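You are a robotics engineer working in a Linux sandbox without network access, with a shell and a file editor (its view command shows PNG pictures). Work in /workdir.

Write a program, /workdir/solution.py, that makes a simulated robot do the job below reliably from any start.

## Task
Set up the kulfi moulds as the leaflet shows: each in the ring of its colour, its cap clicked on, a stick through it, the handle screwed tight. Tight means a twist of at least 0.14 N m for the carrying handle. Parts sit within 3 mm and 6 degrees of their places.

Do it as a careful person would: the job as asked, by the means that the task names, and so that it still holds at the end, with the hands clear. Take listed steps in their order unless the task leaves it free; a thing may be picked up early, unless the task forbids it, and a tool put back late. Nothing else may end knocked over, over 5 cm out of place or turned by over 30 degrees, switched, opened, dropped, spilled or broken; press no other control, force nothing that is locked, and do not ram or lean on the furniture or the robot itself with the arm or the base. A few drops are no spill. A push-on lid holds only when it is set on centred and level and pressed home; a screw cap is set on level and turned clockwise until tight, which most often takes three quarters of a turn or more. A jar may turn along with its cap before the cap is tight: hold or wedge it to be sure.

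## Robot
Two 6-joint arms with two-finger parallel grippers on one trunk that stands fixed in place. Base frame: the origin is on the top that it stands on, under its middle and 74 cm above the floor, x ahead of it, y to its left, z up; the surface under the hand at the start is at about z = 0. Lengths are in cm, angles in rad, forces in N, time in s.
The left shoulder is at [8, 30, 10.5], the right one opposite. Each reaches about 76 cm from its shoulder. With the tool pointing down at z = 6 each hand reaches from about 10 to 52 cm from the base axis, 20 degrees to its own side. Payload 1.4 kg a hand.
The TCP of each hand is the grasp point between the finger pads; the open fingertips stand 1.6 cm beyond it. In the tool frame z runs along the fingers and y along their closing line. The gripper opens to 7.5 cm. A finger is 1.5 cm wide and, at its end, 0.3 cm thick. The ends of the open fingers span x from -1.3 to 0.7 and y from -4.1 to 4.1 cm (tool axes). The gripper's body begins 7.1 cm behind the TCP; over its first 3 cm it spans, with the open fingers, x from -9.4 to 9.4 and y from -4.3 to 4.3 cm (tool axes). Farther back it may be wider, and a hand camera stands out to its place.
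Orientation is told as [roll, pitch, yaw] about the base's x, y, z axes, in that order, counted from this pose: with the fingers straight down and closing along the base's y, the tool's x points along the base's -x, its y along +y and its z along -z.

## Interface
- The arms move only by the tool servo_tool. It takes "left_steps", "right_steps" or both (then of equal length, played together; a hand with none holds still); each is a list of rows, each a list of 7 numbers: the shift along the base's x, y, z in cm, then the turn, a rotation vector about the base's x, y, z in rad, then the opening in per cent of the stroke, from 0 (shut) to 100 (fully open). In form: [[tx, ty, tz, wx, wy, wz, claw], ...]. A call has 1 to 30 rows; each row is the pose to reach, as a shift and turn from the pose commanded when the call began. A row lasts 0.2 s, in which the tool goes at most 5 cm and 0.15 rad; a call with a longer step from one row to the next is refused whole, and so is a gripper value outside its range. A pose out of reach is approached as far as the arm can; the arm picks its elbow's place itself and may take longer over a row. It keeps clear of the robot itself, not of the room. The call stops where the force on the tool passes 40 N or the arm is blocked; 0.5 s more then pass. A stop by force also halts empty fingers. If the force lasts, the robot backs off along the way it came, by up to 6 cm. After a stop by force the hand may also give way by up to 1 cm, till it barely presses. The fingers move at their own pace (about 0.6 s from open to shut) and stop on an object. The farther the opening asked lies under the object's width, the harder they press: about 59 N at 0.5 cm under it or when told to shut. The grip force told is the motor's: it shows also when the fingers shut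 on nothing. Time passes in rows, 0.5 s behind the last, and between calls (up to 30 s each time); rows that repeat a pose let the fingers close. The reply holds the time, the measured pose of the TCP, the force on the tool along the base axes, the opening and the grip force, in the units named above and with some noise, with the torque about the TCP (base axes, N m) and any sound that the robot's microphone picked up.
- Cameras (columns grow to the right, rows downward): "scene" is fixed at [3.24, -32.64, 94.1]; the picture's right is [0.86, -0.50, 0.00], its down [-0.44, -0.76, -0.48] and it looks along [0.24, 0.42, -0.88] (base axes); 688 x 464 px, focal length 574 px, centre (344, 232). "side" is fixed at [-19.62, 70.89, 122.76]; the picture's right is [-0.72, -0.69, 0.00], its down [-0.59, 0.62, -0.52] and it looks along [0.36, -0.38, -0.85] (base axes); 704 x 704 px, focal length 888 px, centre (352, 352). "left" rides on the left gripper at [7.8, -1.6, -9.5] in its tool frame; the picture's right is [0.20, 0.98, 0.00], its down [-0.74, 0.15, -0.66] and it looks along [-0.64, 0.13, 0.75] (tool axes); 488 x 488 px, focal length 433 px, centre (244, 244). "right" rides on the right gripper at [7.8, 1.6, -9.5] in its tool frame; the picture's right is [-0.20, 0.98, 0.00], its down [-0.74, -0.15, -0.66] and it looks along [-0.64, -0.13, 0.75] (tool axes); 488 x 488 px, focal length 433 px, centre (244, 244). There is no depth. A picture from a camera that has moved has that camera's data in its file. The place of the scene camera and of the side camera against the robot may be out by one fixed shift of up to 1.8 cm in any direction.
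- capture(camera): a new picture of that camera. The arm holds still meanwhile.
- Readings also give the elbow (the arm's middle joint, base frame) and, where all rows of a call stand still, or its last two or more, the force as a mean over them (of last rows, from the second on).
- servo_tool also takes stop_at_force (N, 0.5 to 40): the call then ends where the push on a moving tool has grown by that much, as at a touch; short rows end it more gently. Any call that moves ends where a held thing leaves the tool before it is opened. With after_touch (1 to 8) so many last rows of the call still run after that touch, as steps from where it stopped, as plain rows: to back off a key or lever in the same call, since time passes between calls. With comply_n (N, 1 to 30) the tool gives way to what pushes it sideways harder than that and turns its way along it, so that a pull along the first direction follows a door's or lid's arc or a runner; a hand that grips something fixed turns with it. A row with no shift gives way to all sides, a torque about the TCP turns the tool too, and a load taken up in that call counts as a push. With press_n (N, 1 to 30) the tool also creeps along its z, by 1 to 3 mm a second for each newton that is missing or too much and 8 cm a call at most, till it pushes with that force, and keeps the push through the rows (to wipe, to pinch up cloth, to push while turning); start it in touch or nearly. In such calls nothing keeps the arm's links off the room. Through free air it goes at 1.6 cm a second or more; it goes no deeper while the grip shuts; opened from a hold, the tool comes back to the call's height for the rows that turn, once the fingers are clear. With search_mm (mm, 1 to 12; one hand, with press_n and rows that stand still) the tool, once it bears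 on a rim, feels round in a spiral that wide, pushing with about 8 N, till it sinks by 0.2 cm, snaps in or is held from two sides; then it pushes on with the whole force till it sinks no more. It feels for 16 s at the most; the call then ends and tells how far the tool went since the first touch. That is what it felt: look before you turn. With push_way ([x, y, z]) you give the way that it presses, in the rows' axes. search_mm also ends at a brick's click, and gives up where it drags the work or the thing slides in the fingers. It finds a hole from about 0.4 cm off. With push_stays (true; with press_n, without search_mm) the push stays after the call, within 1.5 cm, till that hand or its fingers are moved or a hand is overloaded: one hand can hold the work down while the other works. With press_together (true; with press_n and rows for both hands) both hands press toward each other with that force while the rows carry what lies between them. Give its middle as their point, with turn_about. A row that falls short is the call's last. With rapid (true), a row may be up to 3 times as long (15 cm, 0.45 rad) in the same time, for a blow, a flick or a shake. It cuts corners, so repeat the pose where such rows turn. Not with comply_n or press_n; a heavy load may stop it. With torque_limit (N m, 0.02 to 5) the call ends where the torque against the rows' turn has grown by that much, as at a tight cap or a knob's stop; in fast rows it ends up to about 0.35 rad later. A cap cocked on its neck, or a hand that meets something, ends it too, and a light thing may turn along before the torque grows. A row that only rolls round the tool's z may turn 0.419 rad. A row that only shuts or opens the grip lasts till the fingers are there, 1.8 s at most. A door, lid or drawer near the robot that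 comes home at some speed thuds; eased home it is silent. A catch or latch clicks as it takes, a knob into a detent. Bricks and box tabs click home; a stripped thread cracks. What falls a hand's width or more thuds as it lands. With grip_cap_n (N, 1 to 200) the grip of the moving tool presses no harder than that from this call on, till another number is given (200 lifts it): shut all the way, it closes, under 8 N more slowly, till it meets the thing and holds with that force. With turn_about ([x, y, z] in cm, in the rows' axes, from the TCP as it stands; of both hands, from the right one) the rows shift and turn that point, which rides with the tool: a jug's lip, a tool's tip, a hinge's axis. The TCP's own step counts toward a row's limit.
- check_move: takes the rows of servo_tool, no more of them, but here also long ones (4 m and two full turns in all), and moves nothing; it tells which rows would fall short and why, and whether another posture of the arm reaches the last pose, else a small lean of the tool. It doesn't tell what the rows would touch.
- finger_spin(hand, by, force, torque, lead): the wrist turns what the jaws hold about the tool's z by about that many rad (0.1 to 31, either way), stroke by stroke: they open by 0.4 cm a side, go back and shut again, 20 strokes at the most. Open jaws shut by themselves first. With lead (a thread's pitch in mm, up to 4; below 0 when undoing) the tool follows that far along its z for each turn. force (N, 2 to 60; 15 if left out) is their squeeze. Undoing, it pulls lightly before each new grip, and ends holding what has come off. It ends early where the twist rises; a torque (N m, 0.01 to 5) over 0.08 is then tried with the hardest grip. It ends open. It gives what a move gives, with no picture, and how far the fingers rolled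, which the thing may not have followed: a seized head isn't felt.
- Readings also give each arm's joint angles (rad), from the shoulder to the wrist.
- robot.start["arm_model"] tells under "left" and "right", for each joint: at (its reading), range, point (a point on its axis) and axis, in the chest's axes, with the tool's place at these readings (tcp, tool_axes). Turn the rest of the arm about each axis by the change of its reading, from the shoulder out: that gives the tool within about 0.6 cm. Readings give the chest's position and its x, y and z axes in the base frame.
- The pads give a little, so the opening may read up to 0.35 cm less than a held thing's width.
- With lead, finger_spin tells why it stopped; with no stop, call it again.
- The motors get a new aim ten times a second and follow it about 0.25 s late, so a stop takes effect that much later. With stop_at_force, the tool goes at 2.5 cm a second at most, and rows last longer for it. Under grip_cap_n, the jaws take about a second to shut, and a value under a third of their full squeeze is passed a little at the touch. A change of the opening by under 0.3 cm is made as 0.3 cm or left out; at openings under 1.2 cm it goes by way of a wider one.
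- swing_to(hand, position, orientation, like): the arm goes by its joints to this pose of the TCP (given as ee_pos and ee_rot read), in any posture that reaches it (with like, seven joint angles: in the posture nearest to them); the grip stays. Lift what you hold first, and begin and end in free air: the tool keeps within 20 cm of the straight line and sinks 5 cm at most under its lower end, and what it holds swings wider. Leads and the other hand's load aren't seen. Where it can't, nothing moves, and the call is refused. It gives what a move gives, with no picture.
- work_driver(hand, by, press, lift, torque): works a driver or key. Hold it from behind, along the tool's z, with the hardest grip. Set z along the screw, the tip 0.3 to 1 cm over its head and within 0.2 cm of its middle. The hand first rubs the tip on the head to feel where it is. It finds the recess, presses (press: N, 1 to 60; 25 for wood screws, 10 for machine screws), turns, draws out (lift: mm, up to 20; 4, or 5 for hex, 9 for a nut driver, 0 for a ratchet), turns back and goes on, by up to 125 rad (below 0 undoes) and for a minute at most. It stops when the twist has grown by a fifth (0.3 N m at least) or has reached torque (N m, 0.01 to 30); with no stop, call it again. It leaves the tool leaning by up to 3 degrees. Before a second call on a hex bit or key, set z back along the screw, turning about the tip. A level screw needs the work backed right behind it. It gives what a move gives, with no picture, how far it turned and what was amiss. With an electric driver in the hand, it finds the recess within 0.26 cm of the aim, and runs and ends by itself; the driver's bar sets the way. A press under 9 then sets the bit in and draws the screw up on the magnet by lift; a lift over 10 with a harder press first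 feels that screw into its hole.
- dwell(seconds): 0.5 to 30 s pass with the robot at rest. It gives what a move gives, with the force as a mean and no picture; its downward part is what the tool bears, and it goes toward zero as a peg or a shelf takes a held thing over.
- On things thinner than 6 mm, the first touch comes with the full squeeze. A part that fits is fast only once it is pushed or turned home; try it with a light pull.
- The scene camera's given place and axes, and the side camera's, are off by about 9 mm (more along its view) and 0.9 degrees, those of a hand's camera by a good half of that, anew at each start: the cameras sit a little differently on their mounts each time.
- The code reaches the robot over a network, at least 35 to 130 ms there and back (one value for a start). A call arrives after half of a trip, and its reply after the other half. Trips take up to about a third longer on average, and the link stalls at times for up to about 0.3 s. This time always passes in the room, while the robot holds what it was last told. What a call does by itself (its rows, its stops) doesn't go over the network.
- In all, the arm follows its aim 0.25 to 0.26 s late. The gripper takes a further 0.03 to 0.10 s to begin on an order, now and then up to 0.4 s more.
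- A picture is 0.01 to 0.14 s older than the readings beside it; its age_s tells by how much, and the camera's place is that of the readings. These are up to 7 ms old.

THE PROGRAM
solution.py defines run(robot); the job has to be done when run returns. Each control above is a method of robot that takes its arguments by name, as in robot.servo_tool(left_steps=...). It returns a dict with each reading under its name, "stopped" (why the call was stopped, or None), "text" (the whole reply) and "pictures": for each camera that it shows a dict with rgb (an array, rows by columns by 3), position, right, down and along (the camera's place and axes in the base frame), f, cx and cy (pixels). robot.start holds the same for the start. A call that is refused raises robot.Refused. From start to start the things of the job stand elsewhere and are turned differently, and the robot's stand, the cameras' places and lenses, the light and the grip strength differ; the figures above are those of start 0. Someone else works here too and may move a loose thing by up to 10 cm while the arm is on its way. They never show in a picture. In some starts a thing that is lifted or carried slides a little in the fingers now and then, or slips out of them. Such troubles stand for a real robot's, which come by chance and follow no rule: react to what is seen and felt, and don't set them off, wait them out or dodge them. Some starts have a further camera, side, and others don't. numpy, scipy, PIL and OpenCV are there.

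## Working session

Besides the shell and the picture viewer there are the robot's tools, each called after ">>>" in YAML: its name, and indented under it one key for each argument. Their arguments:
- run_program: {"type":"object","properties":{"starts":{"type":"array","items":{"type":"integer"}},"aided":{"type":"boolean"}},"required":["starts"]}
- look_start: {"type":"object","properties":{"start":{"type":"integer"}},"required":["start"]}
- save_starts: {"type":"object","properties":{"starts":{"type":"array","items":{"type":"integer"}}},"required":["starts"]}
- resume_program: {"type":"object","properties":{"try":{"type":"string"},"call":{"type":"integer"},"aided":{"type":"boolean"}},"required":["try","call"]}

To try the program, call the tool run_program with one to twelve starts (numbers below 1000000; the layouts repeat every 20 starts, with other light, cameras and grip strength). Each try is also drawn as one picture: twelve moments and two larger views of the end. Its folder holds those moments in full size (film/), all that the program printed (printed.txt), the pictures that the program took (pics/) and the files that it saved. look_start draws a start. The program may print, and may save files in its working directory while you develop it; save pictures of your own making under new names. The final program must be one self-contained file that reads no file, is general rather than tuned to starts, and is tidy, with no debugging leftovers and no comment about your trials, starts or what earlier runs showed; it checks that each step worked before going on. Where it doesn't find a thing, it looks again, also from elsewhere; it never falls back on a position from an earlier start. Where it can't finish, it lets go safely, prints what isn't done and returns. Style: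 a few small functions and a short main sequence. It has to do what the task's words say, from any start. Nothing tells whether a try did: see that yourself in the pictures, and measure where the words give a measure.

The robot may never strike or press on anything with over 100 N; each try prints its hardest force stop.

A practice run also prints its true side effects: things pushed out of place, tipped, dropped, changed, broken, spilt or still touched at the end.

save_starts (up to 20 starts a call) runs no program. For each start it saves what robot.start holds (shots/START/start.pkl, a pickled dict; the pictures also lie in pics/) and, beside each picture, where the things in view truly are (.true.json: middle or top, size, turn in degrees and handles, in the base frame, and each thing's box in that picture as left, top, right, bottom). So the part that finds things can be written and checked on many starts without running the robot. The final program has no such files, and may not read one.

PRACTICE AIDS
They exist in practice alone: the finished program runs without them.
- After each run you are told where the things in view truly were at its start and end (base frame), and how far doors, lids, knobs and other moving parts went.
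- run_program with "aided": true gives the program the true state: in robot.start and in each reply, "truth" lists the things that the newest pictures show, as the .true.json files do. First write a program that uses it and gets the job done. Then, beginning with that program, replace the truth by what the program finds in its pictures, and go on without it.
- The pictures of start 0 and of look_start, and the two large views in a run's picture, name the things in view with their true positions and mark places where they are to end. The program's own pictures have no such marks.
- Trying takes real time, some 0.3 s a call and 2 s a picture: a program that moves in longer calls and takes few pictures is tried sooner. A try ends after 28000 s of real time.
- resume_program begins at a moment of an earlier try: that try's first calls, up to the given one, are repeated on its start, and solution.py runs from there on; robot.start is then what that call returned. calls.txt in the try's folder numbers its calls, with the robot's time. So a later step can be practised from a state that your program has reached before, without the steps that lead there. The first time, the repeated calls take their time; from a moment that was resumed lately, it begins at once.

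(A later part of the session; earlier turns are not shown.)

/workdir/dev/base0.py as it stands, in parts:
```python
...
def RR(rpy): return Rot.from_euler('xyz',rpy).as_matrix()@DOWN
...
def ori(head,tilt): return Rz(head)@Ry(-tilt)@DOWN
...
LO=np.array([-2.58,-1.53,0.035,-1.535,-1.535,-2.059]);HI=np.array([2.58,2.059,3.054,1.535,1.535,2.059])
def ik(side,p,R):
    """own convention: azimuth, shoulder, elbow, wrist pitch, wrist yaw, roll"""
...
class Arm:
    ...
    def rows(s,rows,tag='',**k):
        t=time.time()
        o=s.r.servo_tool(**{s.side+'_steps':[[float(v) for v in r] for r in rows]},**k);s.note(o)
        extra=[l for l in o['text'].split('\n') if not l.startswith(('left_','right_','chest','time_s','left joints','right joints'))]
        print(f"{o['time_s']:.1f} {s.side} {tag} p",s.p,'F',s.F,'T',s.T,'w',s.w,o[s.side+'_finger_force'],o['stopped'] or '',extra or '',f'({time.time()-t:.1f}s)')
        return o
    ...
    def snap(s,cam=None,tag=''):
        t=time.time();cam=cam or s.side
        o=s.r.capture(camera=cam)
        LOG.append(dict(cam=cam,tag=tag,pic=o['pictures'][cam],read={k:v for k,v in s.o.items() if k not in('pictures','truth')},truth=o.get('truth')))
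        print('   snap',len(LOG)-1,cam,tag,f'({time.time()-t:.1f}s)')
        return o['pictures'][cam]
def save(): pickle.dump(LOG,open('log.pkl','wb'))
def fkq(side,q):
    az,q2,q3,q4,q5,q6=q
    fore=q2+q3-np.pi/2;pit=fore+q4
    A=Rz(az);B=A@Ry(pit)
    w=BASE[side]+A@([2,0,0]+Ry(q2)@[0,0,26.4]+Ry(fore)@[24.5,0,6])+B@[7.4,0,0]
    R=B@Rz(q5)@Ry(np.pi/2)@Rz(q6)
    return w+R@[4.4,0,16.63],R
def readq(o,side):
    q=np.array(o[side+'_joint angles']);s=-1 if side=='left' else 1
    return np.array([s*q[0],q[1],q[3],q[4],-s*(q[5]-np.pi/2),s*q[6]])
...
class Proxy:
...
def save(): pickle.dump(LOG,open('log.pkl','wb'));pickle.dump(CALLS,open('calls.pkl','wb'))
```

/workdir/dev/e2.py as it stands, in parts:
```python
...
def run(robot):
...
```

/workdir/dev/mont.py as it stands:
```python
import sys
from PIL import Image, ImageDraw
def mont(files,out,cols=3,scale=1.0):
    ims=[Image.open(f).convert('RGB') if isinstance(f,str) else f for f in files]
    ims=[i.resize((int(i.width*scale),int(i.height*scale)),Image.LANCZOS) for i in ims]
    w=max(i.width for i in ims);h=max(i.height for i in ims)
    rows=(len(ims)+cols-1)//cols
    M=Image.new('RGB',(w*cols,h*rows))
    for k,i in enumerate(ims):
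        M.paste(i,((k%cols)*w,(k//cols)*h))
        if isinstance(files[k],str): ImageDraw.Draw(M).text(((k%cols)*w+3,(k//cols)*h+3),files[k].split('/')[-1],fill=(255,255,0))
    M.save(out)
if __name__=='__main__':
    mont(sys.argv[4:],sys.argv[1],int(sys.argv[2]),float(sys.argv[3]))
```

```bash
cd /workdir; cat runs/005*/printed.txt; cat > /tmp/c.py <<'E'
import sys;sys.path.insert(0,'dev')
from base0 import *
np.set_printoptions(precision=1,suppress=True,linewidth=200,formatter={'float':lambda v:f'{v:6.1f}'})
for run,side in(('005_start0','left'),('005_start2','right')):
    C=pickle.load(open(f'runs/{run}/calls.pkl','rb'));prev=None
    print(run,side)
    for k,(n,a,o) in enumerate(C[1:]):
        qc=a['q'][side];q=readq(o,side)
        if prev is not None and (run[-1]=='0' and (k<22 or k>32) or k>32 and k%2==1): print(k,'dcmd',(qc-prev)*1e3,'cmd-q',(qc-q)*1e3)
        prev=qc
E
python3 /tmp/c.py
```

```text
real 1798270068.8923507 122.24857473373413
real 1798270069.7272835 119.84699583053589
005_start0 left
1 dcmd [   6.0    6.0   -6.0   12.0   12.0   12.0] cmd-q [  -4.7   10.9   -0.9   -4.0   13.7    1.7]
2 dcmd [   6.0    6.0   -6.0   12.0   12.0   12.0] cmd-q [  -1.7   14.9   -6.9    8.0   15.7    6.7]
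3 dcmd [   6.0    6.0   -6.0   12.0   12.0   12.0] cmd-q [   2.3    8.9  -11.9   15.0   18.7    6.7]
4 dcmd [   6.0    6.0   -6.0   12.0   12.0   12.0] cmd-q [   4.3    7.9  -15.9   17.0   12.7   12.7]
5 dcmd [   6.0    6.0   -6.0   12.0   12.0   12.0] cmd-q [   7.3    5.9  -14.9   15.0   10.7   11.7]
6 dcmd [   6.0    6.0   -6.0   12.0   12.0   12.0] cmd-q [   2.3   11.9  -20.9   23.0   15.7    3.7]
7 dcmd [   6.0    6.0   -6.0   12.0   12.0   12.0] cmd-q [   5.3    3.9  -12.9   13.0    8.7   10.7]
8 dcmd [   6.0    6.0   -6.0   12.0   12.0   12.0] cmd-q [  -0.7    9.9  -18.9   21.0   13.7    5.7]
9 dcmd [  -6.0   -6.0    6.0  -12.0  -12.0  -12.0] cmd-q [  -3.7    4.9  -12.9    9.0    1.7   -8.3]
10 dcmd [  -6.0   -6.0    6.0  -12.0  -12.0  -12.0] cmd-q [  -7.7   -1.1   -6.9   -3.0   -8.3  -13.3]
11 dcmd [  -6.0   -6.0    6.0  -12.0  -12.0  -12.0] cmd-q [ -13.7   -7.1   -0.9  -13.0  -10.3  -15.3]
12 dcmd [  -6.0   -6.0    6.0  -12.0  -12.0  -12.0] cmd-q [ -12.7  -13.1    5.1  -16.0   -6.3  -18.3]
13 dcmd [  -6.0   -6.0    6.0  -12.0  -12.0  -12.0] cmd-q [ -13.7  -13.1   11.1  -18.0   -6.3  -18.3]
14 dcmd [  -6.0   -6.0    6.0  -12.0  -12.0  -12.0] cmd-q [ -10.7  -12.1   12.1  -19.0   -7.3  -12.3]
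15 dcmd [  -6.0   -6.0    6.0  -12.0  -12.0  -12.0] cmd-q [  -9.7  -15.1   14.1  -19.0   -9.3  -17.3]
16 dcmd [  -6.0   -6.0    6.0  -12.0  -12.0  -12.0] cmd-q [  -3.7  -12.1   13.1  -16.0  -12.3   -8.3]
17 dcmd [  -6.0   -6.0    6.0  -12.0  -12.0  -12.0] cmd-q [  -2.7  -17.1   16.1  -17.0  -15.3   -6.3]
18 dcmd [  -6.0   -6.0    6.0  -12.0  -12.0  -12.0] cmd-q [  -3.7  -19.1   20.1  -24.0  -12.3  -10.3]
19 dcmd [  -6.0   -6.0    6.0  -12.0  -12.0  -12.0] cmd-q [  -2.7  -13.1   16.1  -22.0  -15.3  -11.3]
20 dcmd [  -6.0   -6.0    6.0  -12.0  -12.0  -12.0] cmd-q [  -4.7  -10.1   13.1  -23.0   -8.3  -11.3]
21 dcmd [  -6.0   -6.0    6.0  -12.0  -12.0  -12.0] cmd-q [  -5.7  -13.1   15.1  -23.0  -13.3  -11.3]
33 dcmd [  20.7   52.5   56.5  -44.3  -49.2  -41.7] cmd-q [   5.0   10.4   14.6  -21.2  -12.5  -14.1]
34 dcmd [   0.0    0.0    0.0    0.0    0.0    0.0] cmd-q [   5.0   10.4   14.6  -16.2  -10.5  -10.1]
35 dcmd [ -45.6  -99.4 -102.4   -0.3   13.8  -18.1] cmd-q [  -5.6   -4.9  -12.8  -12.6    8.4   -7.2]
36 dcmd [   0.0    0.0    0.0    0.0    0.0    0.0] cmd-q [  -5.6   -4.9  -12.8  -12.6    8.4   -5.2]
37 dcmd [  -9.3    4.0   78.8   88.4    1.8   95.6] cmd-q [  -5.0   -0.9   14.9   15.8    6.2   11.3]
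38 dcmd [   0.0    0.0    0.0    0.0    0.0    0.0] cmd-q [  -5.0   -0.9   12.9   13.8    6.2    4.3]
39 dcmd [  86.2   13.6  -10.8  -80.0   61.5  -59.3] cmd-q [   3.2    8.7    4.1  -17.2   17.7  -17.0]
40 dcmd [   0.0    0.0    0.0    0.0    0.0    0.0] cmd-q [   3.2    7.7    4.1  -15.2   10.7  -11.0]
41 dcmd [ -88.9  -15.6  -81.9   94.1  -66.3  -26.7] cmd-q [  -1.7   -6.9   -7.7   15.0  -13.7   -4.6]
42 dcmd [   0.0    0.0    0.0    0.0    0.0    0.0] cmd-q [  -1.7   -4.9   -7.7    9.0  -12.7   -2.6]
43 dcmd [  91.6  104.1  118.1  -32.0   97.3   -5.3] cmd-q [  10.9    3.2   16.3  -17.0   16.6   -0.9]
44 dcmd [   0.0    0.0    0.0    0.0    0.0    0.0] cmd-q [   8.9    3.2   10.3  -14.0    9.6   -0.9]
45 dcmd [ -33.4 -108.0  -37.6   24.4  -99.4  112.8] cmd-q [   0.5   -8.9  -27.3   10.3  -15.8   18.8]
46 dcmd [   0.0    0.0    0.0    0.0    0.0    0.0] cmd-q [   0.5   -8.9  -25.3   10.3  -12.8   13.8]
47 dcmd [ -52.7   92.2  -62.8 -102.7   -1.9  -88.7] cmd-q [  -9.2   12.4  -18.1  -19.4  -10.7  -17.9]
48 dcmd [   0.0    0.0    0.0    0.0    0.0    0.0] cmd-q [  -9.2   10.4  -15.1  -19.4  -10.7  -13.9]
49 dcmd [-707.1  375.2 -378.7 -145.7   10.1   83.4] cmd-q [  -4.3   11.5  -12.8  -11.1   -6.6   10.5]
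50 dcmd [  24.0   24.0  -24.0   48.0   48.0   48.0] cmd-q [   5.7   16.5  -13.8   15.9   10.4   10.5]
51 dcmd [  24.0   24.0  -24.0   48.0   48.0   48.0] cmd-q [   9.7   19.5  -15.8   18.9   27.4   16.5]
52 dcmd [ -24.0  -24.0   24.0  -48.0  -48.0  -48.0] cmd-q [  -4.3   -0.5    5.2   -5.1    3.4   -1.5]
53 dcmd [ -24.0  -24.0   24.0  -48.0  -48.0  -48.0] cmd-q [  -0.3  -16.5    3.2   -2.1   -2.6    4.5]
54 dcmd [ -24.0  -24.0   24.0  -48.0  -48.0  -48.0] cmd-q [  -1.3  -15.5    7.2   -5.1    0.4    7.5]
55 dcmd [ -24.0  -24.0   24.0  -48.0  -48.0  -48.0] cmd-q [   2.7  -11.5    0.2    0.9   -0.6    4.5]
56 dcmd [  24.0   24.0  -24.0   48.0   48.0   48.0] cmd-q [  10.7   12.5  -27.8   38.9   24.4   24.5]
57 dcmd [  24.0   24.0  -24.0   48.0   48.0   48.0] cmd-q [   9.7   24.5  -28.8   32.9   23.4   25.5]
58 dcmd [  48.0   48.0  -48.0   96.0   96.0   96.0] cmd-q [  10.7   23.5  -22.8   26.9   30.4   25.5]
59 dcmd [ -96.0  -96.0   96.0 -192.0 -192.0 -192.0] cmd-q [   5.7  -22.5   19.2  -18.1   -7.6   -2.5]
60 dcmd [  48.0   48.0  -48.0   96.0   96.0   96.0] cmd-q [  13.7   13.5   -7.8   25.9   23.4   27.5]
005_start2 right
33 dcmd [  54.3   21.3  -49.2   27.0   54.5  -41.7] cmd-q [   6.1    9.3  -14.0   12.2   11.8  -13.4]
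35 dcmd [  -6.8   14.2   23.8   21.8  -13.5   74.1] cmd-q [   3.3    5.5    8.7   13.0   -0.7   14.6]
37 dcmd [ -70.9   17.7  -26.1  -78.4   14.0  -10.1] cmd-q [  -3.6    4.3  -11.3  -20.4   10.4    4.6]
39 dcmd [  51.3    4.4   86.1    5.4   -9.9   34.7] cmd-q [   7.7   10.6   10.8  -13.0    3.5   15.3]
41 dcmd [ -64.6 -107.1  -83.1   81.5  -69.8   -7.9] cmd-q [   9.2   -2.4  -18.3   18.5  -26.3   10.4]
43 dcmd [ -15.5  106.3   17.8  -98.8  -13.1 -106.4] cmd-q [   0.7    7.9  -10.5  -19.4  -18.4  -10.0]
45 dcmd [  18.3  -94.2  -28.0   84.0   68.1   27.6] cmd-q [  -0.0   -8.2  -16.5   16.7   20.6    6.5]
47 dcmd [ -24.6    2.4   16.5    1.3   23.6   55.5] cmd-q [  -1.6   -5.8    0.0   11.9    7.2   13.0]
49 dcmd [-328.3 -161.2  245.7  148.8  -49.5   -8.3] cmd-q [  -6.9   -6.1   11.7    8.7  -10.3   -7.3]
51 dcmd [  24.0   24.0  -24.0   48.0   48.0   48.0] cmd-q [  18.1   22.9  -32.3   51.7   50.7   38.7]
53 dcmd [ -24.0  -24.0   24.0  -48.0  -48.0  -48.0] cmd-q [  12.1    7.9  -14.3   32.7   13.7   25.7]
55 dcmd [ -24.0  -24.0   24.0  -48.0  -48.0  -48.0] cmd-q [  21.1   15.9  -25.3   43.7   -2.3   38.7]
57 dcmd [  24.0   24.0  -24.0   48.0   48.0   48.0] cmd-q [  33.1   23.9  -45.3   62.7   32.7   53.7]
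59 dcmd [ -96.0  -96.0   96.0 -192.0 -192.0 -192.0] cmd-q [   6.1   15.9  -25.3   30.7    2.7   13.7]
```

```bash
cd /workdir; cat > /tmp/c.py <<'E'
import sys;sys.path.insert(0,'dev')
from base0 import *
np.set_printoptions(precision=1,suppress=True,linewidth=200,formatter={'float':lambda v:f'{v:6.1f}'})
K=[]
for run in('005_start0','005_start2'):
    C=pickle.load(open(f'runs/{run}/calls.pkl','rb'))
    for k,(n,a,o) in enumerate(C[1:]):
        ex=[l for l in o['text'].split('\n') if not l.startswith(('left_','right_','chest','time_s','left joints','right joints'))]
        if ex or o['stopped']: print(run,k,ex,o['stopped'])
    for side in('left','right'):
        E=[];T=[]
        for k,(n,a,o) in enumerate(C[1:]):
            q=readq(o,side);p,R=fkq(side,q);J=[]
            for i in range(6):
                p2,R2=fkq(side,q+1e-5*np.eye(6)[i]);J.append(np.r_[(p2-p)/100,Rot.from_matrix(R2@R.T).as_rotvec()]/1e-5)
            tau=np.array(J)@np.r_[o[side+'_force'],o[side+'_wrist_torque']]
            E.append(a['q'][side]-q);T.append(tau)
            if run[-1]=='2' and side=='right' and 47<k<55: print(k,o['time_s'],E[-1]*1e3,tau*100)
        E=np.array(E)[:49];T=np.array(T)[:49]
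        print(run,side,[f'{np.polyfit(E[:,i],T[:,i],1)[0]:.0f} r={np.corrcoef(E[:,i],T[:,i])[0,1]:.2f} off={np.polyfit(E[:,i],T[:,i],1)[1]:.2f}' for i in range(6)], np.percentile(abs(E-np.median(E,0)),70,axis=0)*1e3)
E
python3 /tmp/c.py
```

```text
005_start0 51 ['right hand out of reach, approached as far as the arm can: row 3 (row 3: joint 4 at its end (1 is at the shoulder); short by 0.5 cm and 0.017 rad)'] None
005_start0 left ['-16 r=-0.50 off=-0.01', '15 r=0.49 off=0.04', '-40 r=-0.84 off=-0.02', '14 r=0.55 off=0.03', '-7 r=-0.62 off=0.02', '-4 r=-0.66 off=-0.00'] [   6.4   11.4   15.7   23.9   14.3   11.9]
005_start0 right ['-12 r=-0.40 off=-0.01', '13 r=0.46 off=0.02', '-45 r=-0.88 off=-0.15', '16 r=0.60 off=0.01', '-7 r=-0.66 off=-0.01', '-4 r=-0.74 off=-0.01'] [   5.7   10.7   15.0   16.0   15.8   12.3]
005_start2 51 ['right hand out of reach, approached as far as the arm can: row 2 (row 2: joint 4 at its end (1 is at the shoulder); short by 0.3 cm and 0.017 rad)'] None
005_start2 left ['-20 r=-0.73 off=0.01', '14 r=0.41 off=0.07', '-47 r=-0.89 off=-0.12', '20 r=0.65 off=-0.04', '-9 r=-0.74 off=-0.00', '-4 r=-0.72 off=0.00'] [   7.6   11.2   16.2   18.4   12.4   11.2]
48 48.3 [  -0.6   -5.8    0.0   11.9    5.2   10.0] [   3.3  -12.8    6.3   12.5   -2.1    0.7]
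49 51.5 [  -6.9   -6.1   11.7    8.7  -10.3   -7.3] [  10.0  -11.9  -50.4  -22.5   15.1    7.6]
50 52.9 [   4.1    3.9  -12.3   10.7   17.7    9.7] [ -20.8   10.2   60.6   30.4  -33.0  -12.9]
51 53.8 [  18.1   22.9  -32.3   51.7   50.7   38.7] [  -4.3    3.0   54.1   30.1  -13.9   -8.0]
52 55.2 [  10.1   10.9  -12.3   26.7   16.7   21.7] [  12.3   -8.7  -24.7   -4.3   23.9    9.5]
53 56.6 [  12.1    7.9  -14.3   32.7   13.7   25.7] [  17.2   -7.9  -29.3   -2.8   22.0    6.3]
54 58.0 [  11.1   14.9  -21.3   35.7   10.7   24.7] [  10.5  -20.4  -69.1  -27.7   13.5    7.3]
005_start2 right ['-26 r=-0.60 off=0.06', '15 r=0.52 off=0.08', '-45 r=-0.89 off=0.06', '13 r=0.50 off=0.04', '-8 r=-0.74 off=-0.00', '-4 r=-0.68 off=0.01'] [   5.0   11.0   14.7   18.0   16.8   11.0]
```

```bash
cd /workdir; cat > dev/base1.py <<'E'
FRIC=np.array([5,10,14,16,11,10])*1e-3
D=np.radians
OFF0={'left':D([-1.803,-1.236,1.414,-1.545,2.09,1.643]),'right':D([-1.087,0.597,0.882,1.853,0.636,3.266])}
class Arm2(Arm):
    def __init__(s,robot,side,off=None):
        s.off=OFF0[side] if off is None else off;s.lag=np.zeros(6);Arm.__init__(s,robot,side)
    def note(s,o):
        Arm.note(s,o);s.q=ik(s.side,s.p,s.R);s.p,s.R=fkq(s.side,s.q+s.off)
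    def path(s,poses,g=None,hold=0,tag='',**k):
        s.g=s.g if g is None else g
        q,lag=s.q,s.lag;p0,R0=fkq(s.side,q+lag);rows=[];pp,Rp=p0,R0
        for p,R in poses:
            qn=ik(s.side,p,R)
            if qn is None or min((qn-s.off-LO).min(),(HI-qn+s.off).min())<0: print('!!! unreachable',p,qn);raise RuntimeError
            qn=qn-s.off;lag=np.clip(lag+6*(qn-q),-FRIC,FRIC);q=qn
            pc,Rc=fkq(s.side,q+lag);w=Rot.from_matrix(Rc@Rp.T).as_rotvec()
            n=int(max(np.linalg.norm(pc-pp)/4.9,np.linalg.norm(w)/.147))+1
            for i in range(1,n+1):
                rows.append([*(pp+(pc-pp)*i/n-p0),*Rot.from_matrix(Rot.from_rotvec(w*i/n).as_matrix()@Rp@R0.T).as_rotvec(),s.g])
            pp,Rp=pc,Rc
        o=s.rows(rows+[rows[-1]]*hold,tag=tag,**k)
        s.lag=np.clip(q+lag-s.q,-1.3*FRIC,1.3*FRIC)*.5+.5*lag
        print('      err',(s.p-poses[-1][0]).round(2),np.degrees(Rot.from_matrix(s.R@poses[-1][1].T).as_rotvec()).round(1))
        return o
    def go(s,p=None,R=None,step=4,**k):
        p=s.p if p is None else np.array(p,float);R=s.R if R is None else R
        d=p-s.p;w=Rot.from_matrix(R@s.R.T).as_rotvec()
        n=int(max(np.linalg.norm(d)/step,np.linalg.norm(w)/.12))+1
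        return s.path([(s.p+d*t,Rot.from_rotvec(w*t).as_matrix()@s.R) for t in np.arange(1,n+1)/n],**k)
    def fine(s,p,R,tol=.08,n=4):
        for i in range(n):
            if np.linalg.norm(s.p-p)<tol: break
            s.go(p,R,tag='fine')
    def grip(s,g,**k):
        s.g=g;return s.rows([[0,0,0,0,0,0,g]],tag='grip',**k)
def tr(o,names):
    for t in o.get('truth') or []:
        if any(n in t['name'] for n in names): print('      TRUTH',t['name'],t['centre'],t['tilt'],t['foot_top_z'])
def truth(robot,names,cam='scene'): tr(robot.capture(camera=cam),names)
def ring(k): return np.array([33+7*np.cos(D(30+60*k)),21+7*np.sin(D(30+60*k)),0])
Z=np.array([0,0,1.])
E
cat > dev/e3.py <<'E'
def run(robot):
    robot=Proxy(robot)
    try: work(robot)
    finally: save()
def work(robot):
    L=Arm2(robot,'left')
    L.go([37,29,19],ori(0,D(20)))
    for m,h,k,h2 in(([29.4,38.2,0],10,4,-30),([42.9,55.9,0],35,0,-10)):
        m=np.array(m);R=ori(D(h),D(25))
        L.go(L.p*[1,1,0]+20*Z,ori(D(h),D(30)));L.go(m+17*Z,R);L.go(m+13*Z,R,g=85);L.snap(tag='over mould')
        L.go(m+8.4*Z,R,step=2);L.fine(m+8.4*Z,R,.15);L.snap(tag='at mould')
        L.grip(0,grip_cap_n=15);L.snap(tag='gripped')
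        L.go(m+19.5*Z,R);R=ori(D(h2),D(25))
        L.go(ring(k)+19.5*Z,R);L.go(ring(k)+14.5*Z,R);L.fine(ring(k)+14.5*Z,R);L.snap(tag='over ring');truth(robot,['yellow k','pink k'])
        L.go(ring(k)+9*Z,R,step=2)
        L.go(ring(k)+7*Z,R,step=1);L.snap(tag='in ring')
        L.grip(80);L.go(ring(k)+17*Z,R);truth(robot,['yellow k','pink k','stand'])
    c=np.array([21.7,-3.5,0]);R=ori(D(-60),D(10))
    L.go(c+16*Z,R);L.go(c+6.5*Z,R,g=90);L.snap(tag='over cap');L.go(c+2.8*Z,R,step=2);L.fine(c+2.8*Z,R,.12);L.snap(tag='at cap')
    L.grip(0,grip_cap_n=20);L.snap(tag='gripped cap');L.go(c+15*Z,R);R=ori(D(-10),D(10))
    L.go(ring(0)+15*Z,R);L.snap(tag='cap over');L.go(ring(0)+12.3*Z,R);L.fine(ring(0)+12.3*Z,R);L.snap(tag='cap over');L.snap('side');L.snap('scene');truth(robot,['pink'])
E
cat dev/base0.py dev/base1.py dev/e3.py > solution.py
```

```text
(no output)
```

>>> run_program:
  starts: [0]
  aided: true

```text
start 0: the program ran to its end; ended at 65 s after 76 calls; force stops 0; side effects: kulfi cap pink is still touched; picture: runs/006_start0/film.png
truly, at the start (base frame, cm): kulfi stand middle [33.0, 21.0, 3.3], turned -90.0 degrees; yellow kulfi mould middle [29.4, 38.2, 5.3], turned -112.0 degrees; bamboo stick middle [40.7, 1.5, 7.7], turned 90.0 degrees; green kulfi mould middle [13.4, 55.9, 1.7], turned -94.0 degrees; bamboo stick middle [40.7, -3.5, 7.7], turned 90.0 degrees; pink kulfi mould middle [42.9, 55.9, 5.3], turned -45.0 degrees; bamboo stick middle [40.7, -8.5, 7.7], turned 90.0 degrees; blue kulfi mould middle [21.4, 40.7, 5.3], turned 90.0 degrees; bamboo stick middle [44.7, 1.5, 7.7], turned 90.0 degrees; orange kulfi mould middle [37.6, 48.6, 5.3], turned 76.0 degrees; bamboo stick middle [44.7, -3.5, 7.7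], turned 90.0 degrees; white kulfi mould middle [21.0, 47.2, 5.3], turned -135.0 degrees; bamboo stick middle [44.7, -8.5, 7.7], turned 90.0 degrees; yellow mould cap middle [7.6, -13.7, 1.0], turned 6.0 degrees; green mould cap middle [47.5, -15.4, 1.4], turned -58.0 degrees; pink mould cap middle [21.7, -3.5, 1.9], turned 90.0 degrees
truly, at the end (base frame, cm): kulfi stand middle [27.3, 21.7, 3.3], turned -92.0 degrees; yellow kulfi mould middle [39.9, 15.0, 1.7], turned 72.0 degrees; bamboo stick middle [40.7, 1.5, 7.7], turned 90.0 degrees; green kulfi mould middle [13.4, 55.9, 1.7], turned -94.0 degrees; bamboo stick middle [40.7, -3.5, 7.7], turned 90.0 degrees; pink kulfi mould middle [40.1, 24.0, 4.4], turned -89.0 degrees; bamboo stick middle [40.7, -8.5, 7.7], turned 90.0 degrees; blue kulfi mould middle [21.4, 40.7, 5.3], turned 90.0 degrees; bamboo stick middle [44.7, 1.5, 7.7], turned 90.0 degrees; orange kulfi mould middle [37.6, 48.6, 5.3], turned 76.0 degrees; bamboo stick middle [44.7, -3.5, 7.7], turned 90.0 degrees; white kulfi mould middle [21.0, 47.2, 5.3], turned -135.0 degrees; bamboo stick middle [44.7, -8.5, 7.7], turned 90.0 degrees; yellow mould cap middle [7.6, -13.7, 1.0], turned 6.0 degrees; green mould cap middle [47.5, -15.4, 1.4], turned -58.0 degrees; pink mould cap middle [38.0, 25.1, 11.8], turned 134.0 degrees
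1, 24.0, 4.4] 0 [0.0, 8.8]
49.4 left  p [20.962 -3.884 16.016] F [-1.8  3.  -1.4] T [ 0.02 -0.08  0.05] w 5.97 0.1   (4.4s)
      err [-0.74 -0.38  0.02] [ 0.4  0.4 -0.2]
50.6 left  p [20.865 -2.186  5.494] F [ 1.5 -2.3  0.4] T [0.07 0.01 0.  ] w 6.76 0.1   (2.3s)
      err [-0.84  1.31 -1.01] [ 4.   1.9 -0.1]
   snap 10 left over cap (0.8s)
51.6 left  p [21.794 -3.751  3.211] F [-0.1 -1.7  1.5] T [0.04 0.06 0.03] w 6.76 0.0   (1.9s)
      err [ 0.09 -0.25  0.41] [-0.9 -0.4  0. ]
52.4 left fine p [21.91  -3.885  3.177] F [-0.6  0.2  0.7] T [-0.07  0.01  0.03] w 6.76 0.0   (1.6s)
      err [ 0.21 -0.39  0.38] [-1.2 -0.7 -0.1]
53.2 left fine p [21.777 -3.62   2.921] F [ 0.  -0.3  2.3] T [-0.04  0.07 -0.02] w 6.79 0.4   (2.1s)
      err [ 0.08 -0.12  0.12] [-0.6 -0.3  0.1]
53.9 left fine p [21.747 -3.661  2.94 ] F [-3.   3.6  0. ] T [-0.04  0.03 -0.03] w 6.76 0.4   (3.0s)
      err [ 0.05 -0.16  0.14] [-0.4 -0.2 -0.1]
54.7 left fine p [21.788 -3.632  2.931] F [-1.   0.   3.2] T [ 0.01  0.04 -0.02] w 6.79 0.5   (3.1s)
      err [ 0.09 -0.13  0.13] [-0.2 -0.2  0.1]
   snap 11 left at cap (0.7s)
56.9 left grip p [21.689 -3.579  2.924] F [-0.9  0.9  1.8] T [-0.04  0.01  0.01] w 4.81 15.8   (8.0s)
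   snap 12 left gripped cap (0.7s)
58.3 left  p [22.182 -3.91  14.352] F [-0.3  1.7 -0.7] T [-0.04 -0.01  0.01] w 4.81 16.0   (4.5s)
      err [ 0.48 -0.41 -0.65] [-0.5 -1.  -0.1]
60.7 left  p [38.894 25.566 15.086] F [-3.4 -0.5 -1.6] T [-0.02 -0.04  0.06] w 4.81 16.3   (8.0s)
      err [-0.17  1.07  0.09] [0.7 1.2 0.4]
   snap 13 left cap over (0.9s)
61.5 left  p [38.25  24.614 12.008] F [ 1.4 -1.   0.1] T [ 0.03 -0.03 -0.02] w 4.81 17.1   (2.3s)
      err [-0.81  0.11 -0.29] [ 0.3  2.8 -0.5]
62.3 left fine p [39.605 24.341 11.993] F [1.5 0.  0.6] T [ 0.    0.04 -0.05] w 4.81 15.7   (2.2s)
      err [ 0.54 -0.16 -0.31] [-0.1 -0.5 -0.2]
63.2 left fine p [39.486 24.505 12.505] F [ 3.2 -0.8  0.5] T [-0.03 -0.02 -0.01] w 4.81 15.4   (2.8s)
      err [0.42 0.01 0.21] [ 0.2 -1.1  0.5]
64.0 left fine p [39.156 24.495 12.473] F [ 1.  -0.4  0.5] T [-0.01 -0.09  0.03] w 4.81 15.9   (2.3s)
      err [ 0.09 -0.    0.17] [-0.1 -0.3  0.2]
64.7 left fine p [39.125 24.406 12.442] F [ 0.  -0.6  0.8] T [ 0.03 -0.04  0.02] w 4.81 16.4   (2.4s)
      err [ 0.06 -0.09  0.14] [-0.1 -0.2 -0.1]
   snap 14 left cap over (0.7s)
   snap 15 side  (1.0s)
   snap 16 scene  (0.8s)
      TRUTH pink kulfi mould [40.1, 24.0, 4.4] 0 [0.0, 8.8]
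      TRUTH pink mould cap [38.0, 25.1, 11.8] 1 [10.7, 12.8]
```

```bash
cd /workdir; head -95 runs/006*/printed.txt | cut -c1-130 | grep -v snap; cat > dev/lm.py <<'E'
import pickle,sys
from mont import *
L=pickle.load(open(f'runs/{sys.argv[1]}/log.pkl','rb'))
ims=[]
for i in eval(sys.argv[2]):
    im=Image.fromarray(L[i]['pic']['rgb']);ImageDraw.Draw(im).text((3,3),f"{i} {L[i]['tag']}",fill=(255,255,0));ims.append(im)
mont(ims,'v/m.png',int(sys.argv[3]) if len(sys.argv)>3 else 4,float(sys.argv[4]) if len(sys.argv)>4 else .75)
E
python3 dev/lm.py 006_start0 "[0,1,2,3,4,5,7,8,9,10,12,14]"
```

```text
1.2 left  p [36.712 29.126 19.231] F [ 2.6 -0.4  3.6] T [0.07 0.02 0.  ] w 7.51 0.1   (3.5s)
      err [-0.29  0.13  0.23] [-0.1 -0.1 -0.3]
2.3 left  p [36.678 29.115 19.599] F [2.1 1.3 1.9] T [-0.05  0.02  0.  ] w 7.51 0.0   (2.1s)
      err [-0.03 -0.01 -0.4 ] [-0.1  1.  -0.4]
3.5 left  p [29.205 38.345 17.313] F [1.7 0.7 2.1] T [ 0.01 -0.05  0.05] w 7.51 0.1   (1.5s)
      err [-0.19  0.14  0.31] [ 0.  -0.3  2.7]
4.4 left  p [29.23  37.984 12.919] F [1.4 1.5 1.5] T [-0.01  0.06  0.02] w 6.41 0.1   (1.6s)
      err [-0.17 -0.22 -0.08] [-0.3  0.5 -1.4]
5.6 left  p [29.456 38.269  8.193] F [-0.3  0.2  1.5] T [-0.05  0.01 -0.05] w 6.41 0.1   (2.4s)
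      err [ 0.06  0.07 -0.21] [-0.2  0.2 -0.8]
6.4 left fine p [29.819 38.288  8.464] F [1.4 1.7 0. ] T [-0.03 -0.03  0.  ] w 6.41 0.2   (2.1s)
      err [0.42 0.09 0.06] [ 0.3 -1.  -0.4]
7.2 left fine p [29.396 38.251  8.377] F [-0.2  0.8 -1. ] T [-0.01 -0.04 -0.05] w 6.41 0.2   (1.6s)
      err [-0.    0.05 -0.02] [ 0.1 -0.1  0.6]
9.3 left grip p [29.305 38.254  8.454] F [ 0.7  0.6 -0.7] T [-0.01 -0.03 -0.02] w 4.21 8.7   (5.8s)
10.6 left  p [30.389 38.45  19.922] F [-1.8 -0.2 -1.5] T [ 0.04 -0.04  0.08] w 4.21 9.6   (4.3s)
      err [0.99 0.25 0.42] [ 0.9 -2.3 -0.2]
12.5 left  p [32.114 13.613 18.938] F [-1.7  0.8 -1.8] T [ 0.07  0.03 -0.01] w 4.21 9.2   (6.2s)
      err [-0.89 -0.39 -0.56] [ 0.5  1.9 -0.9]
13.5 left  p [32.43  14.257 13.836] F [ 2.8 -1.1  0.5] T [-0.04  0.11 -0.01] w 4.21 9.2   (3.3s)
      err [-0.57  0.26 -0.66] [ 1.5  2.3 -0. ]
14.2 left fine p [33.319 13.732 14.622] F [ 1.9 -1.9  1.2] T [0.02 0.04 0.05] w 4.21 9.6   (2.5s)
      err [ 0.32 -0.27  0.12] [-0.5 -0.8 -0. ]
15.0 left fine p [33.311 13.843 14.67 ] F [ 1.3 -1.2 -0.1] T [ 0.05 -0.02  0.03] w 4.21 8.9   (2.3s)
      err [ 0.31 -0.16  0.17] [-0.5 -0.7 -0. ]
15.7 left fine p [32.957 13.902 14.592] F [2.  0.5 0.1] T [ 0.02 -0.05 -0.01] w 4.21 9.0   (2.4s)
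      err [-0.04 -0.1   0.09] [-0.1 -0.2 -0.3]
16.5 left fine p [32.988 14.053 14.58 ] F [ 0.8 -0.8  0.5] T [-0.02 -0.03  0.  ] w 4.21 9.6   (2.4s)
      err [-0.01  0.05  0.08] [-0.1  0.1  0.3]
      TRUTH yellow kulfi mould [33.4, 13.6, 11.4] 2 [6.9, 15.9]
      TRUTH pink kulfi mould [42.9, 55.9, 5.3] 0 [0.9, 9.7]
18.3 left  p [34.991 12.622 11.2  ] F [ 0.8 -1.1  4.6] T [0.03 0.06 0.02] w 4.03 10.5   (6.0s)
      err [ 1.99 -1.38  2.2 ] [-3.6 -5.4 -0.1]
19.8 left  p [36.562 11.785  9.525] F [ 4.7 -3.9  7.8] T [0.06 0.02 0.05] w 4.06 11.5   (5.9s)
      err [ 3.56 -2.21  2.52] [-5.9 -9.6 -0.1]
20.8 left grip p [33.573 13.799  6.464] F [-1.  -1.2  4.6] T [ 0.11 -0.15 -0.03] w 6.03 0.2   (3.2s)
22.2 left  p [32.16  14.403 16.562] F [-2.   0.3 -2.9] T [ 0.    0.   -0.03] w 6.03 0.0   (3.5s)
      err [-0.84  0.4  -0.44] [0.9 2.  0.4]
      TRUTH kulfi stand [27.3, 21.7, 3.3] 0 [0.0, 6.6]
      TRUTH yellow kulfi mould [39.9, 15.0, 1.7] 83 [-1.7, 5.1]
      TRUTH pink kulfi mould [42.9, 55.9, 5.3] 0 [0.9, 9.7]
24.8 left  p [31.026 14.979 19.596] F [-2.8  1.1 -2.1] T [-0.08 -0.02 -0.02] w 6.03 0.1   (5.6s)
      err [-1.13  0.58 -0.4 ] [-2.   2.8 -1.4]
27.5 left  p [42.985 56.405 17.274] F [-3.3 -2.4 -2.7] T [-0.04 -0.04  0.03] w 6.03 0.2   (5.5s)
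      err [0.08 0.5  0.27] [ 0.8 -0.9  2.4]
28.5 left  p [42.386 55.454 12.205] F [3.8 2.5 1.5] T [-0.02  0.06  0.02] w 6.35 0.1   (2.4s)
      err [-0.51 -0.45 -0.79] [-1.9  2.2 -0.5]
29.5 left  p [42.989 55.879  9.084] F [1.9 1.  1.2] T [-0.01  0.03 -0.02] w 6.35 0.1   (2.6s)
      err [ 0.09 -0.02  0.68] [ 0.2 -0.6 -0.5]
30.4 left fine p [42.987 56.015  8.303] F [0.5 1.1 0.8] T [-0.04  0.01 -0.04] w 6.35 0.1   (2.8s)
      err [ 0.09  0.12 -0.1 ] [ 0.7 -0.8  0.1]
31.1 left fine p [43.2   55.961  8.804] F [-3.4 -1.7 -0.3] T [0.02 0.02 0.02] w 6.35 0.0   (2.5s)
      err [0.3  0.06 0.4 ] [ 0.7 -0.9 -0.1]
31.9 left fine p [42.981 56.087  8.84 ] F [-1.1 -1.6 -0.7] T [ 0.06 -0.04  0.03] w 6.35 0.0   (2.6s)
      err [0.08 0.19 0.44] [ 0.4 -0.7  0.1]
32.8 left fine p [42.958 55.851  8.557] F [-1.3 -0.2 -0.1] T [ 0.02 -0.04  0.  ] w 6.35 0.0   (3.3s)
      err [ 0.06 -0.05  0.16] [ 0.1 -0.2 -0.2]
35.0 left grip p [42.897 55.773  8.346] F [-1.2  0.   0. ] T [ 0.03 -0.04  0.02] w 4.09 14.2   (6.7s)
36.3 left  p [43.518 56.415 20.28 ] F [-3.2 -3.  -2.2] T [ 0.04 -0.06  0.03] w 4.09 13.3   (3.7s)
      err [0.62 0.51 0.78] [ 1.6 -2.3  0. ]
38.6 left  p [38.301 23.79  18.22 ] F [ 1.8 -0.4  0.6] T [-0.03 -0.02 -0.03] w 4.09 13.6   (6.4s)
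      err [-0.76 -0.71 -1.28] [ 0.4  3.8 -0.5]
39.5 left  p [38.254 24.627 13.896] F [ 2.1 -0.1  1. ] T [-0.01  0.08  0.  ] w 4.06 13.5   (2.5s)
      err [-0.81  0.13 -0.6 ] [0.5 2.8 0.5]
40.2 left fine p [39.413 24.472 14.626] F [ 2.6 -1.1  1.2] T [0.03 0.07 0.04] w 4.06 13.7   (2.8s)
      err [ 0.35 -0.03  0.13] [-0.1 -1.2 -0.1]
41.0 left fine p [39.353 24.443 14.654] F [-2.6 -0.6 -2.6] T [ 0.03 -0.05 -0.03] w 4.06 13.8   (3.0s)
      err [ 0.29 -0.06  0.15] [-0.1 -1.  -0. ]
41.7 left fine p [39.125 24.47  14.618] F [-1.6  0.2 -1.6] T [ 0.06 -0.04 -0.01] w 4.06 13.3   (2.8s)
      err [ 0.06 -0.03  0.12] [-0.1 -0.5 -0. ]
42.5 left fine p [38.996 24.464 14.642] F [-2.5 -0.6 -2.5] T [ 0.03 -0.03  0.05] w 4.06 14.0   (2.8s)
      err [-0.07 -0.04  0.14] [-0.2 -0.1 -0.1]
      TRUTH yellow kulfi mould [39.9, 15.0, 1.7] 83 [-1.7, 5.1]
      TRUTH pink kulfi mould [39.6, 24.3, 12.2] 5 [7.6, 16.8]
43.7 left  p [38.633 24.568  8.815] F [0.5 0.5 1.2] T [-0.03  0.06 -0.09] w 4.06 14.2   (4.1s)
      err [-0.43  0.07 -0.18] [0.2 0.9 0.3]
44.8 left  p [39.153 24.493  7.135] F [-0.8  0.4  1.2] T [0.03 0.05 0.03] w 4.06 13.2   (4.0s)
      err [ 0.09 -0.01  0.13] [-0.1 -0.3  0.2]
45.9 left grip p [39.44  24.424  7.172] F [-0.2 -0.2  0.6] T [0.   0.05 0.05] w 5.97 0.1   (2.7s)
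47.0 left  p [39.856 24.306 17.281] F [-0.4 -0.2 -1.7] T [-0.02 -0.09  0.03] w 5.97 0.0   (2.5s)
      err [ 0.79 -0.19  0.28] [-0.3 -1.7 -0.2]
      TRUTH kulfi stand [27.3, 21.7, 3.3] 0 [0.0, 6.6]
      TRUTH yellow kulfi mould [39.9, 15.0, 1.7] 83 [-1.7, 5.1]
      TRUTH pink kulfi mould [40.1, 24.0, 4.4] 0 [0.0, 8.8]
49.4 left  p [20.962 -3.884 16.016] F [-1.8  3.  -1.4] T [ 0.02 -0.08  0.05] w 5.97 0.1   (4.4s)
```

View /workdir/v/m.png

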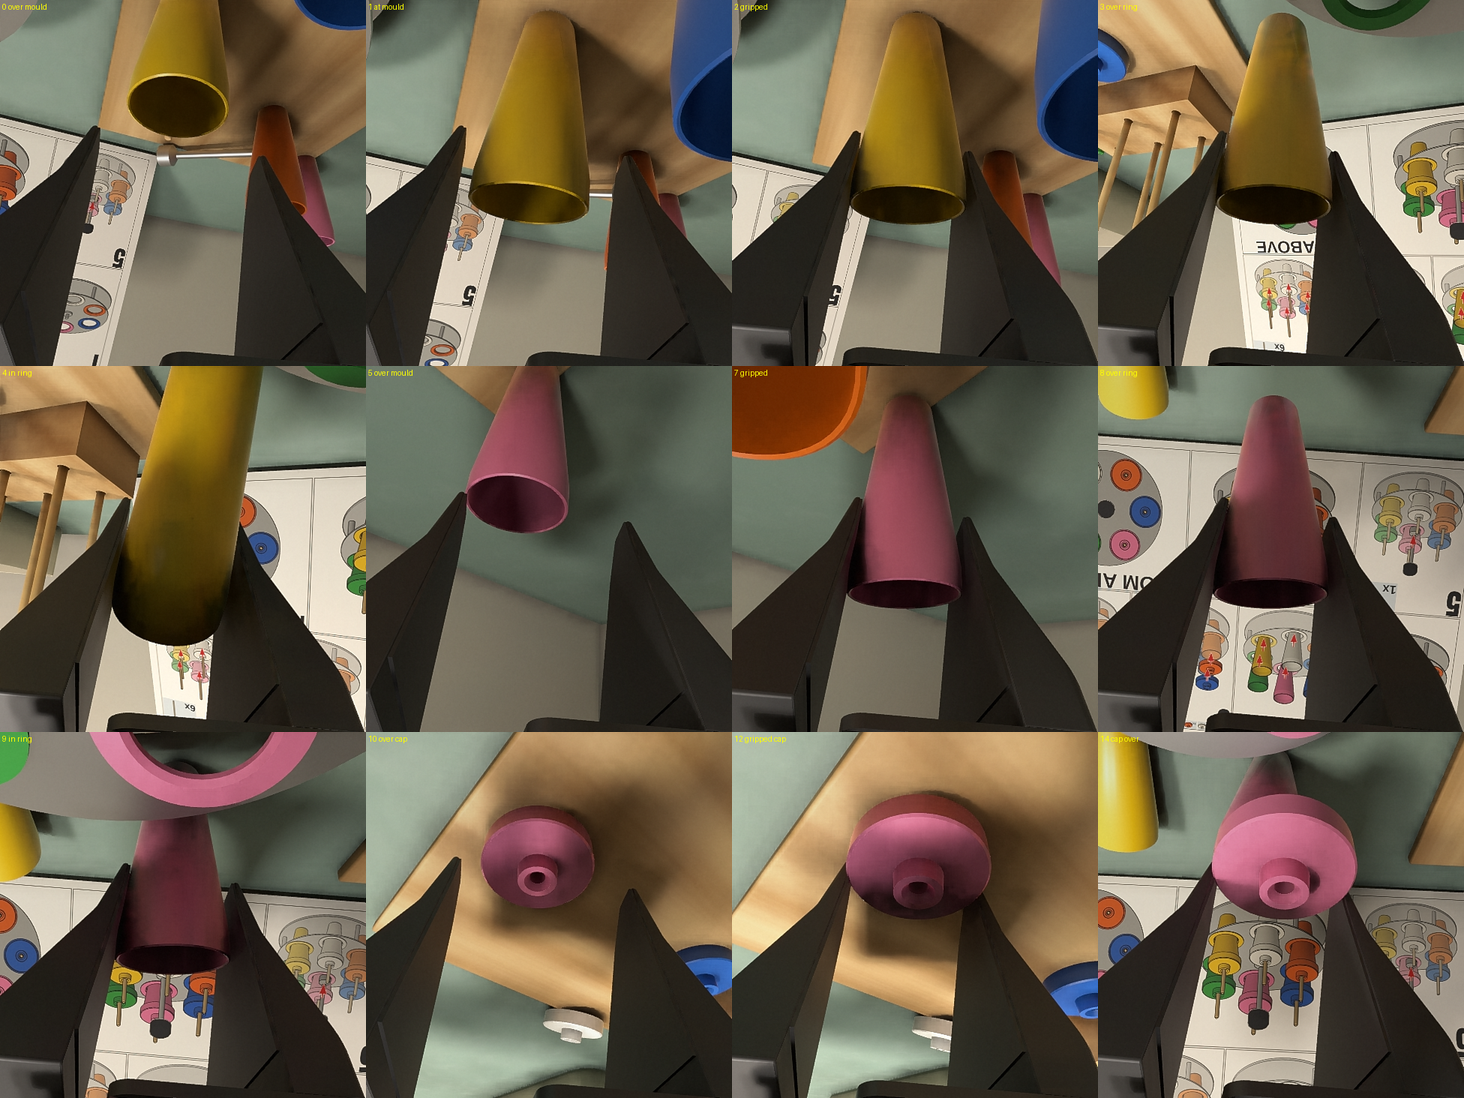

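```bash
cd /workdir; cat > dev/lag.py <<'E'
import sys;sys.path.insert(0,'dev')
from base0 import *
np.set_printoptions(precision=1,suppress=True,linewidth=200,formatter={'float':lambda v:f'{v:5.0f}'})
C=pickle.load(open(f'runs/{sys.argv[1]}/calls.pkl','rb'));side=sys.argv[2]
o=C[0][2];p=np.array(o[side+'_ee_pos']);R=RR(o[side+'_ee_rot']);qp=ik(side,p,R);qm=qp
for n,a,o in C[1:]:
    if n!='servo_tool' or side+'_steps' not in a: continue
    rows=np.array(a[side+'_steps']);Q=[qp]+[ik(side,p+r[:3],Rot.from_rotvec(r[3:6]).as_matrix()@R) for r in rows]
    p=p+rows[-1,:3];R=Rot.from_rotvec(rows[-1,3:6]).as_matrix()@R;qp=Q[-1]
    q=ik(side,np.array(o[side+'_ee_pos']),RR(o[side+'_ee_rot']))
    print(f"{o['time_s']:5.1f} n={len(rows):2d} last",(Q[-1]-Q[-2])*1e3,'moved',(q-qm)*1e3,'cmd-q',(qp-q)*1e3);qm=q
E
python3 dev/lag.py 006_start0 left | head -48
```

```text
  1.2 n= 3 last [    2  -123    45   -34    -3   -17] moved [   12  -410   192  -119   -18   -39] cmd-q [   -0     1    12   -23    -6   -19]
  2.3 n= 3 last [  -14   -47    48   -51    42   -62] moved [  -31  -138   150  -157   103  -177] cmd-q [  -10   -15    11   -24    22   -24]
  3.5 n= 3 last [  159   -40    56    13   -67   141] moved [  424  -187   218    26  -172   329] cmd-q [   -4    -7    18     3   -23    33]
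  4.4 n= 2 last [   -2    -1    86   -80    -8    20] moved [   -7    -9   177  -149   -26    59] cmd-q [   -9   -12    15   -36   -11    12]
  5.6 n= 3 last [    1    11    57   -67     4    -7] moved [    7    17   177  -200     2    -4] cmd-q [   -5    -1    15   -29    15   -14]
  6.4 n= 1 last [  -13   -25    -5    30     7   -15] moved [   -6    -9     1   -16     6   -12] cmd-q [  -12   -16     8    17    16   -17]
  7.2 n= 1 last [   11    -0   -14    20     1    -3] moved [    1    -2     1    17     8   -13] cmd-q [   -2   -14    -6    20     9    -7]
  9.3 n= 1 last [    0     0     0     0     0     0] moved [    1    -2    -2     6     1    -3] cmd-q [   -3   -12    -4    14     8    -4]
 10.6 n= 3 last [   -2    33  -172   140    -2     4] moved [   -6    38  -474   393    -5    11] cmd-q [   -4     7    -8    51   -13    13]
 12.5 n= 7 last [  -94    81   -73    -2   -27    24] moved [ -911   243  -179     7    74  -187] cmd-q [   -6    18   -35    -4    -4     4]
 13.5 n= 2 last [   10   -14   105  -108     4     4] moved [   17   -15   216  -186    10     6] cmd-q [    1   -20    -1   -33    12     4]
 14.2 n= 1 last [    2   -17     2   -30   -15     0] moved [    1   -18     0   -46    -1    -0] cmd-q [    3   -19     1   -17    -2     5]
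 15.0 n= 1 last [    2    -1    -0    41    -9     1] moved [    4    -1    -1     3    -3     3] cmd-q [    1   -19     2    21    -8     2]
 15.7 n= 1 last [   -9     1     1    10     9    -9] moved [   -4    -3     3    11     0     0] cmd-q [   -3   -14    -0    20     0    -8]
 16.5 n= 1 last [    9    20    -1     1     7   -12] moved [    5     2    -3     5     1    -6] cmd-q [    1     3     2    15     6   -14]
 18.3 n= 3 last [   -1     8    67   -75     1     2] moved [   -4    -2   170  -281    -4     1] cmd-q [   -6    14    46    42    13     8]
 19.8 n= 5 last [    0    10    21    -8     1     1] moved [    2    12    89  -185     1     3] cmd-q [    5    39    61   177    19     7]
 20.8 n= 1 last [    0     0     0     0     0     0] moved [    1    24    42   101     9     5] cmd-q [    3    15    18    75    11     1]
 22.2 n= 4 last [   -1    31  -151   149    -6    -2] moved [   -1   -25  -397   489    -6   -14] cmd-q [    1    13   -19    58   -13    -7]
 24.8 n=10 last [  -10    24   -39    60    30  -132] moved [ -117    81  -214   368   432 -1184] cmd-q [   -9    15   -24    32    20   -41]
 27.5 n=11 last [   62   139  -191    54   -25    54] moved [ 1270   483  -492  -286  -418  1174] cmd-q [   -0     9   -11    30   -19    19]
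 28.5 n= 2 last [   -3   -11    99   -78    -8    16] moved [   -4   -12   207  -125   -25    38] cmd-q [   -9   -32    26   -42    -9    11]
 29.5 n= 2 last [   -0    -7    93  -110     4    -3] moved [   -0   -31   184  -212     0     0] cmd-q [   -9   -22    37   -51    17   -12]
 30.4 n= 1 last [   -0    25     9    -7     6    -5] moved [   -1    -2    36   -42    11    -8] cmd-q [   -9     5    10   -16    13   -10]
 31.1 n= 1 last [    1    10   -41    48   -22     7] moved [   -3     3   -24    20    -2     0] cmd-q [   -5    11    -7    13    -8    -2]
 31.9 n= 1 last [   11     7    -1    10    -2     7] moved [    6     0    -3     8    -3     1] cmd-q [   -0    18    -4    15    -7     4]
 32.8 n= 1 last [  -11     7    12     2     9     2] moved [   -4     5     1     5     1     2] cmd-q [   -7    20     6    12     2     4]
 35.0 n= 1 last [    0     0     0     0     0     0] moved [   -1     2     3     0     2    -1] cmd-q [   -6    18     3    12    -1     5]
 36.3 n= 3 last [    1    62  -249   187    -3    -1] moved [    5    79  -591   460    -2     0] cmd-q [    2    17     9    43    -9     1]
 38.6 n= 9 last [ -109     6    -1    11     6   -21] moved [ -802  -478   691   -97    -1    -8] cmd-q [   -2   -14    15     7    16   -13]
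 39.5 n= 1 last [   29   -57   225  -248   -16    28] moved [   23   -43   221  -194     2     6] cmd-q [    4   -27    20   -47    -3     9]
 40.2 n= 1 last [    1   -12     2   -37    -9     8] moved [    1   -20     7   -59    -3    12] cmd-q [    4   -20    14   -25    -9     6]
 41.0 n= 1 last [   -0    23   -32    44    -0   -14] moved [   -0     1    -2     5    -1    -2] cmd-q [    4     2   -15    14    -9    -6]
 41.7 n= 1 last [    0     4    -2    15    -0     1] moved [   -0    -1    -0    10    -0    -0] cmd-q [    4     7   -17    19    -9    -6]
 42.5 n= 1 last [    0     4    -2     5    -0     3] moved [    1     2    -4    10    -5     1] cmd-q [    3     9   -14    14    -5    -4]
 43.7 n= 3 last [   -1    11    64   -74     5    -2] moved [   -2    16   212  -208     8    -6] cmd-q [    2     8     9   -30    12    -4]
 44.8 n= 2 last [    1     9    30   -47   -10     2] moved [    2    15    58   -95    -4     2] cmd-q [    4    10    14   -26    -8    11]
 45.9 n= 1 last [    0     0     0     0     0     0] moved [   -0     1     1   -14    -1    -0] cmd-q [    4     9    13   -12    -8    11]
 47.0 n= 3 last [   -1    31  -143   138     2     1] moved [   -2   -13  -387   387     1     4] cmd-q [    3     5   -10    46    -1     9]
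 49.4 n= 9 last [  -83   112  -148    66   -17    21] moved [ -984   407  -491   387    19  -109] cmd-q [    2     4    -1    23    -8    13]
 50.6 n= 3 last [    7    29   115  -127     0     6] moved [   16    -8   435  -360    -1    15] cmd-q [   11    -8    -0   -41    -7    14]
 51.6 n= 2 last [    2     7    46   -91     2     1] moved [    5     1    88  -184    -1     2] cmd-q [   10    12    13   -36    -1    14]
 52.4 n= 1 last [   -0     9     0    36     9     1] moved [   -0     1     1    -8     2     2] cmd-q [    9    19    13     7     5    12]
 53.2 n= 1 last [   -0     8     0    11    -8    -9] moved [    1     3     7     3    -1    -2] cmd-q [    9    25     6    16    -1     5]
 53.9 n= 1 last [   -4     5   -31     8    -1     3] moved [   -1     5    -8     8    -1     1] cmd-q [    6    25   -16    16    -1     7]
 54.7 n= 1 last [    3     1    20     1     5    -4] moved [    1     2    -2     3     2    -1] cmd-q [    9    25     6    14     2     5]
 56.9 n= 1 last [    0     0     0     0     0     0] moved [    1     1    -1     4    -6    -1] cmd-q [    8    24     7    10     8     5]
 58.3 n= 4 last [   -2    34  -140   126     1     1] moved [   -0   -23  -424   433    17     7] cmd-q [   -1    13   -24    47     9     9]
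```

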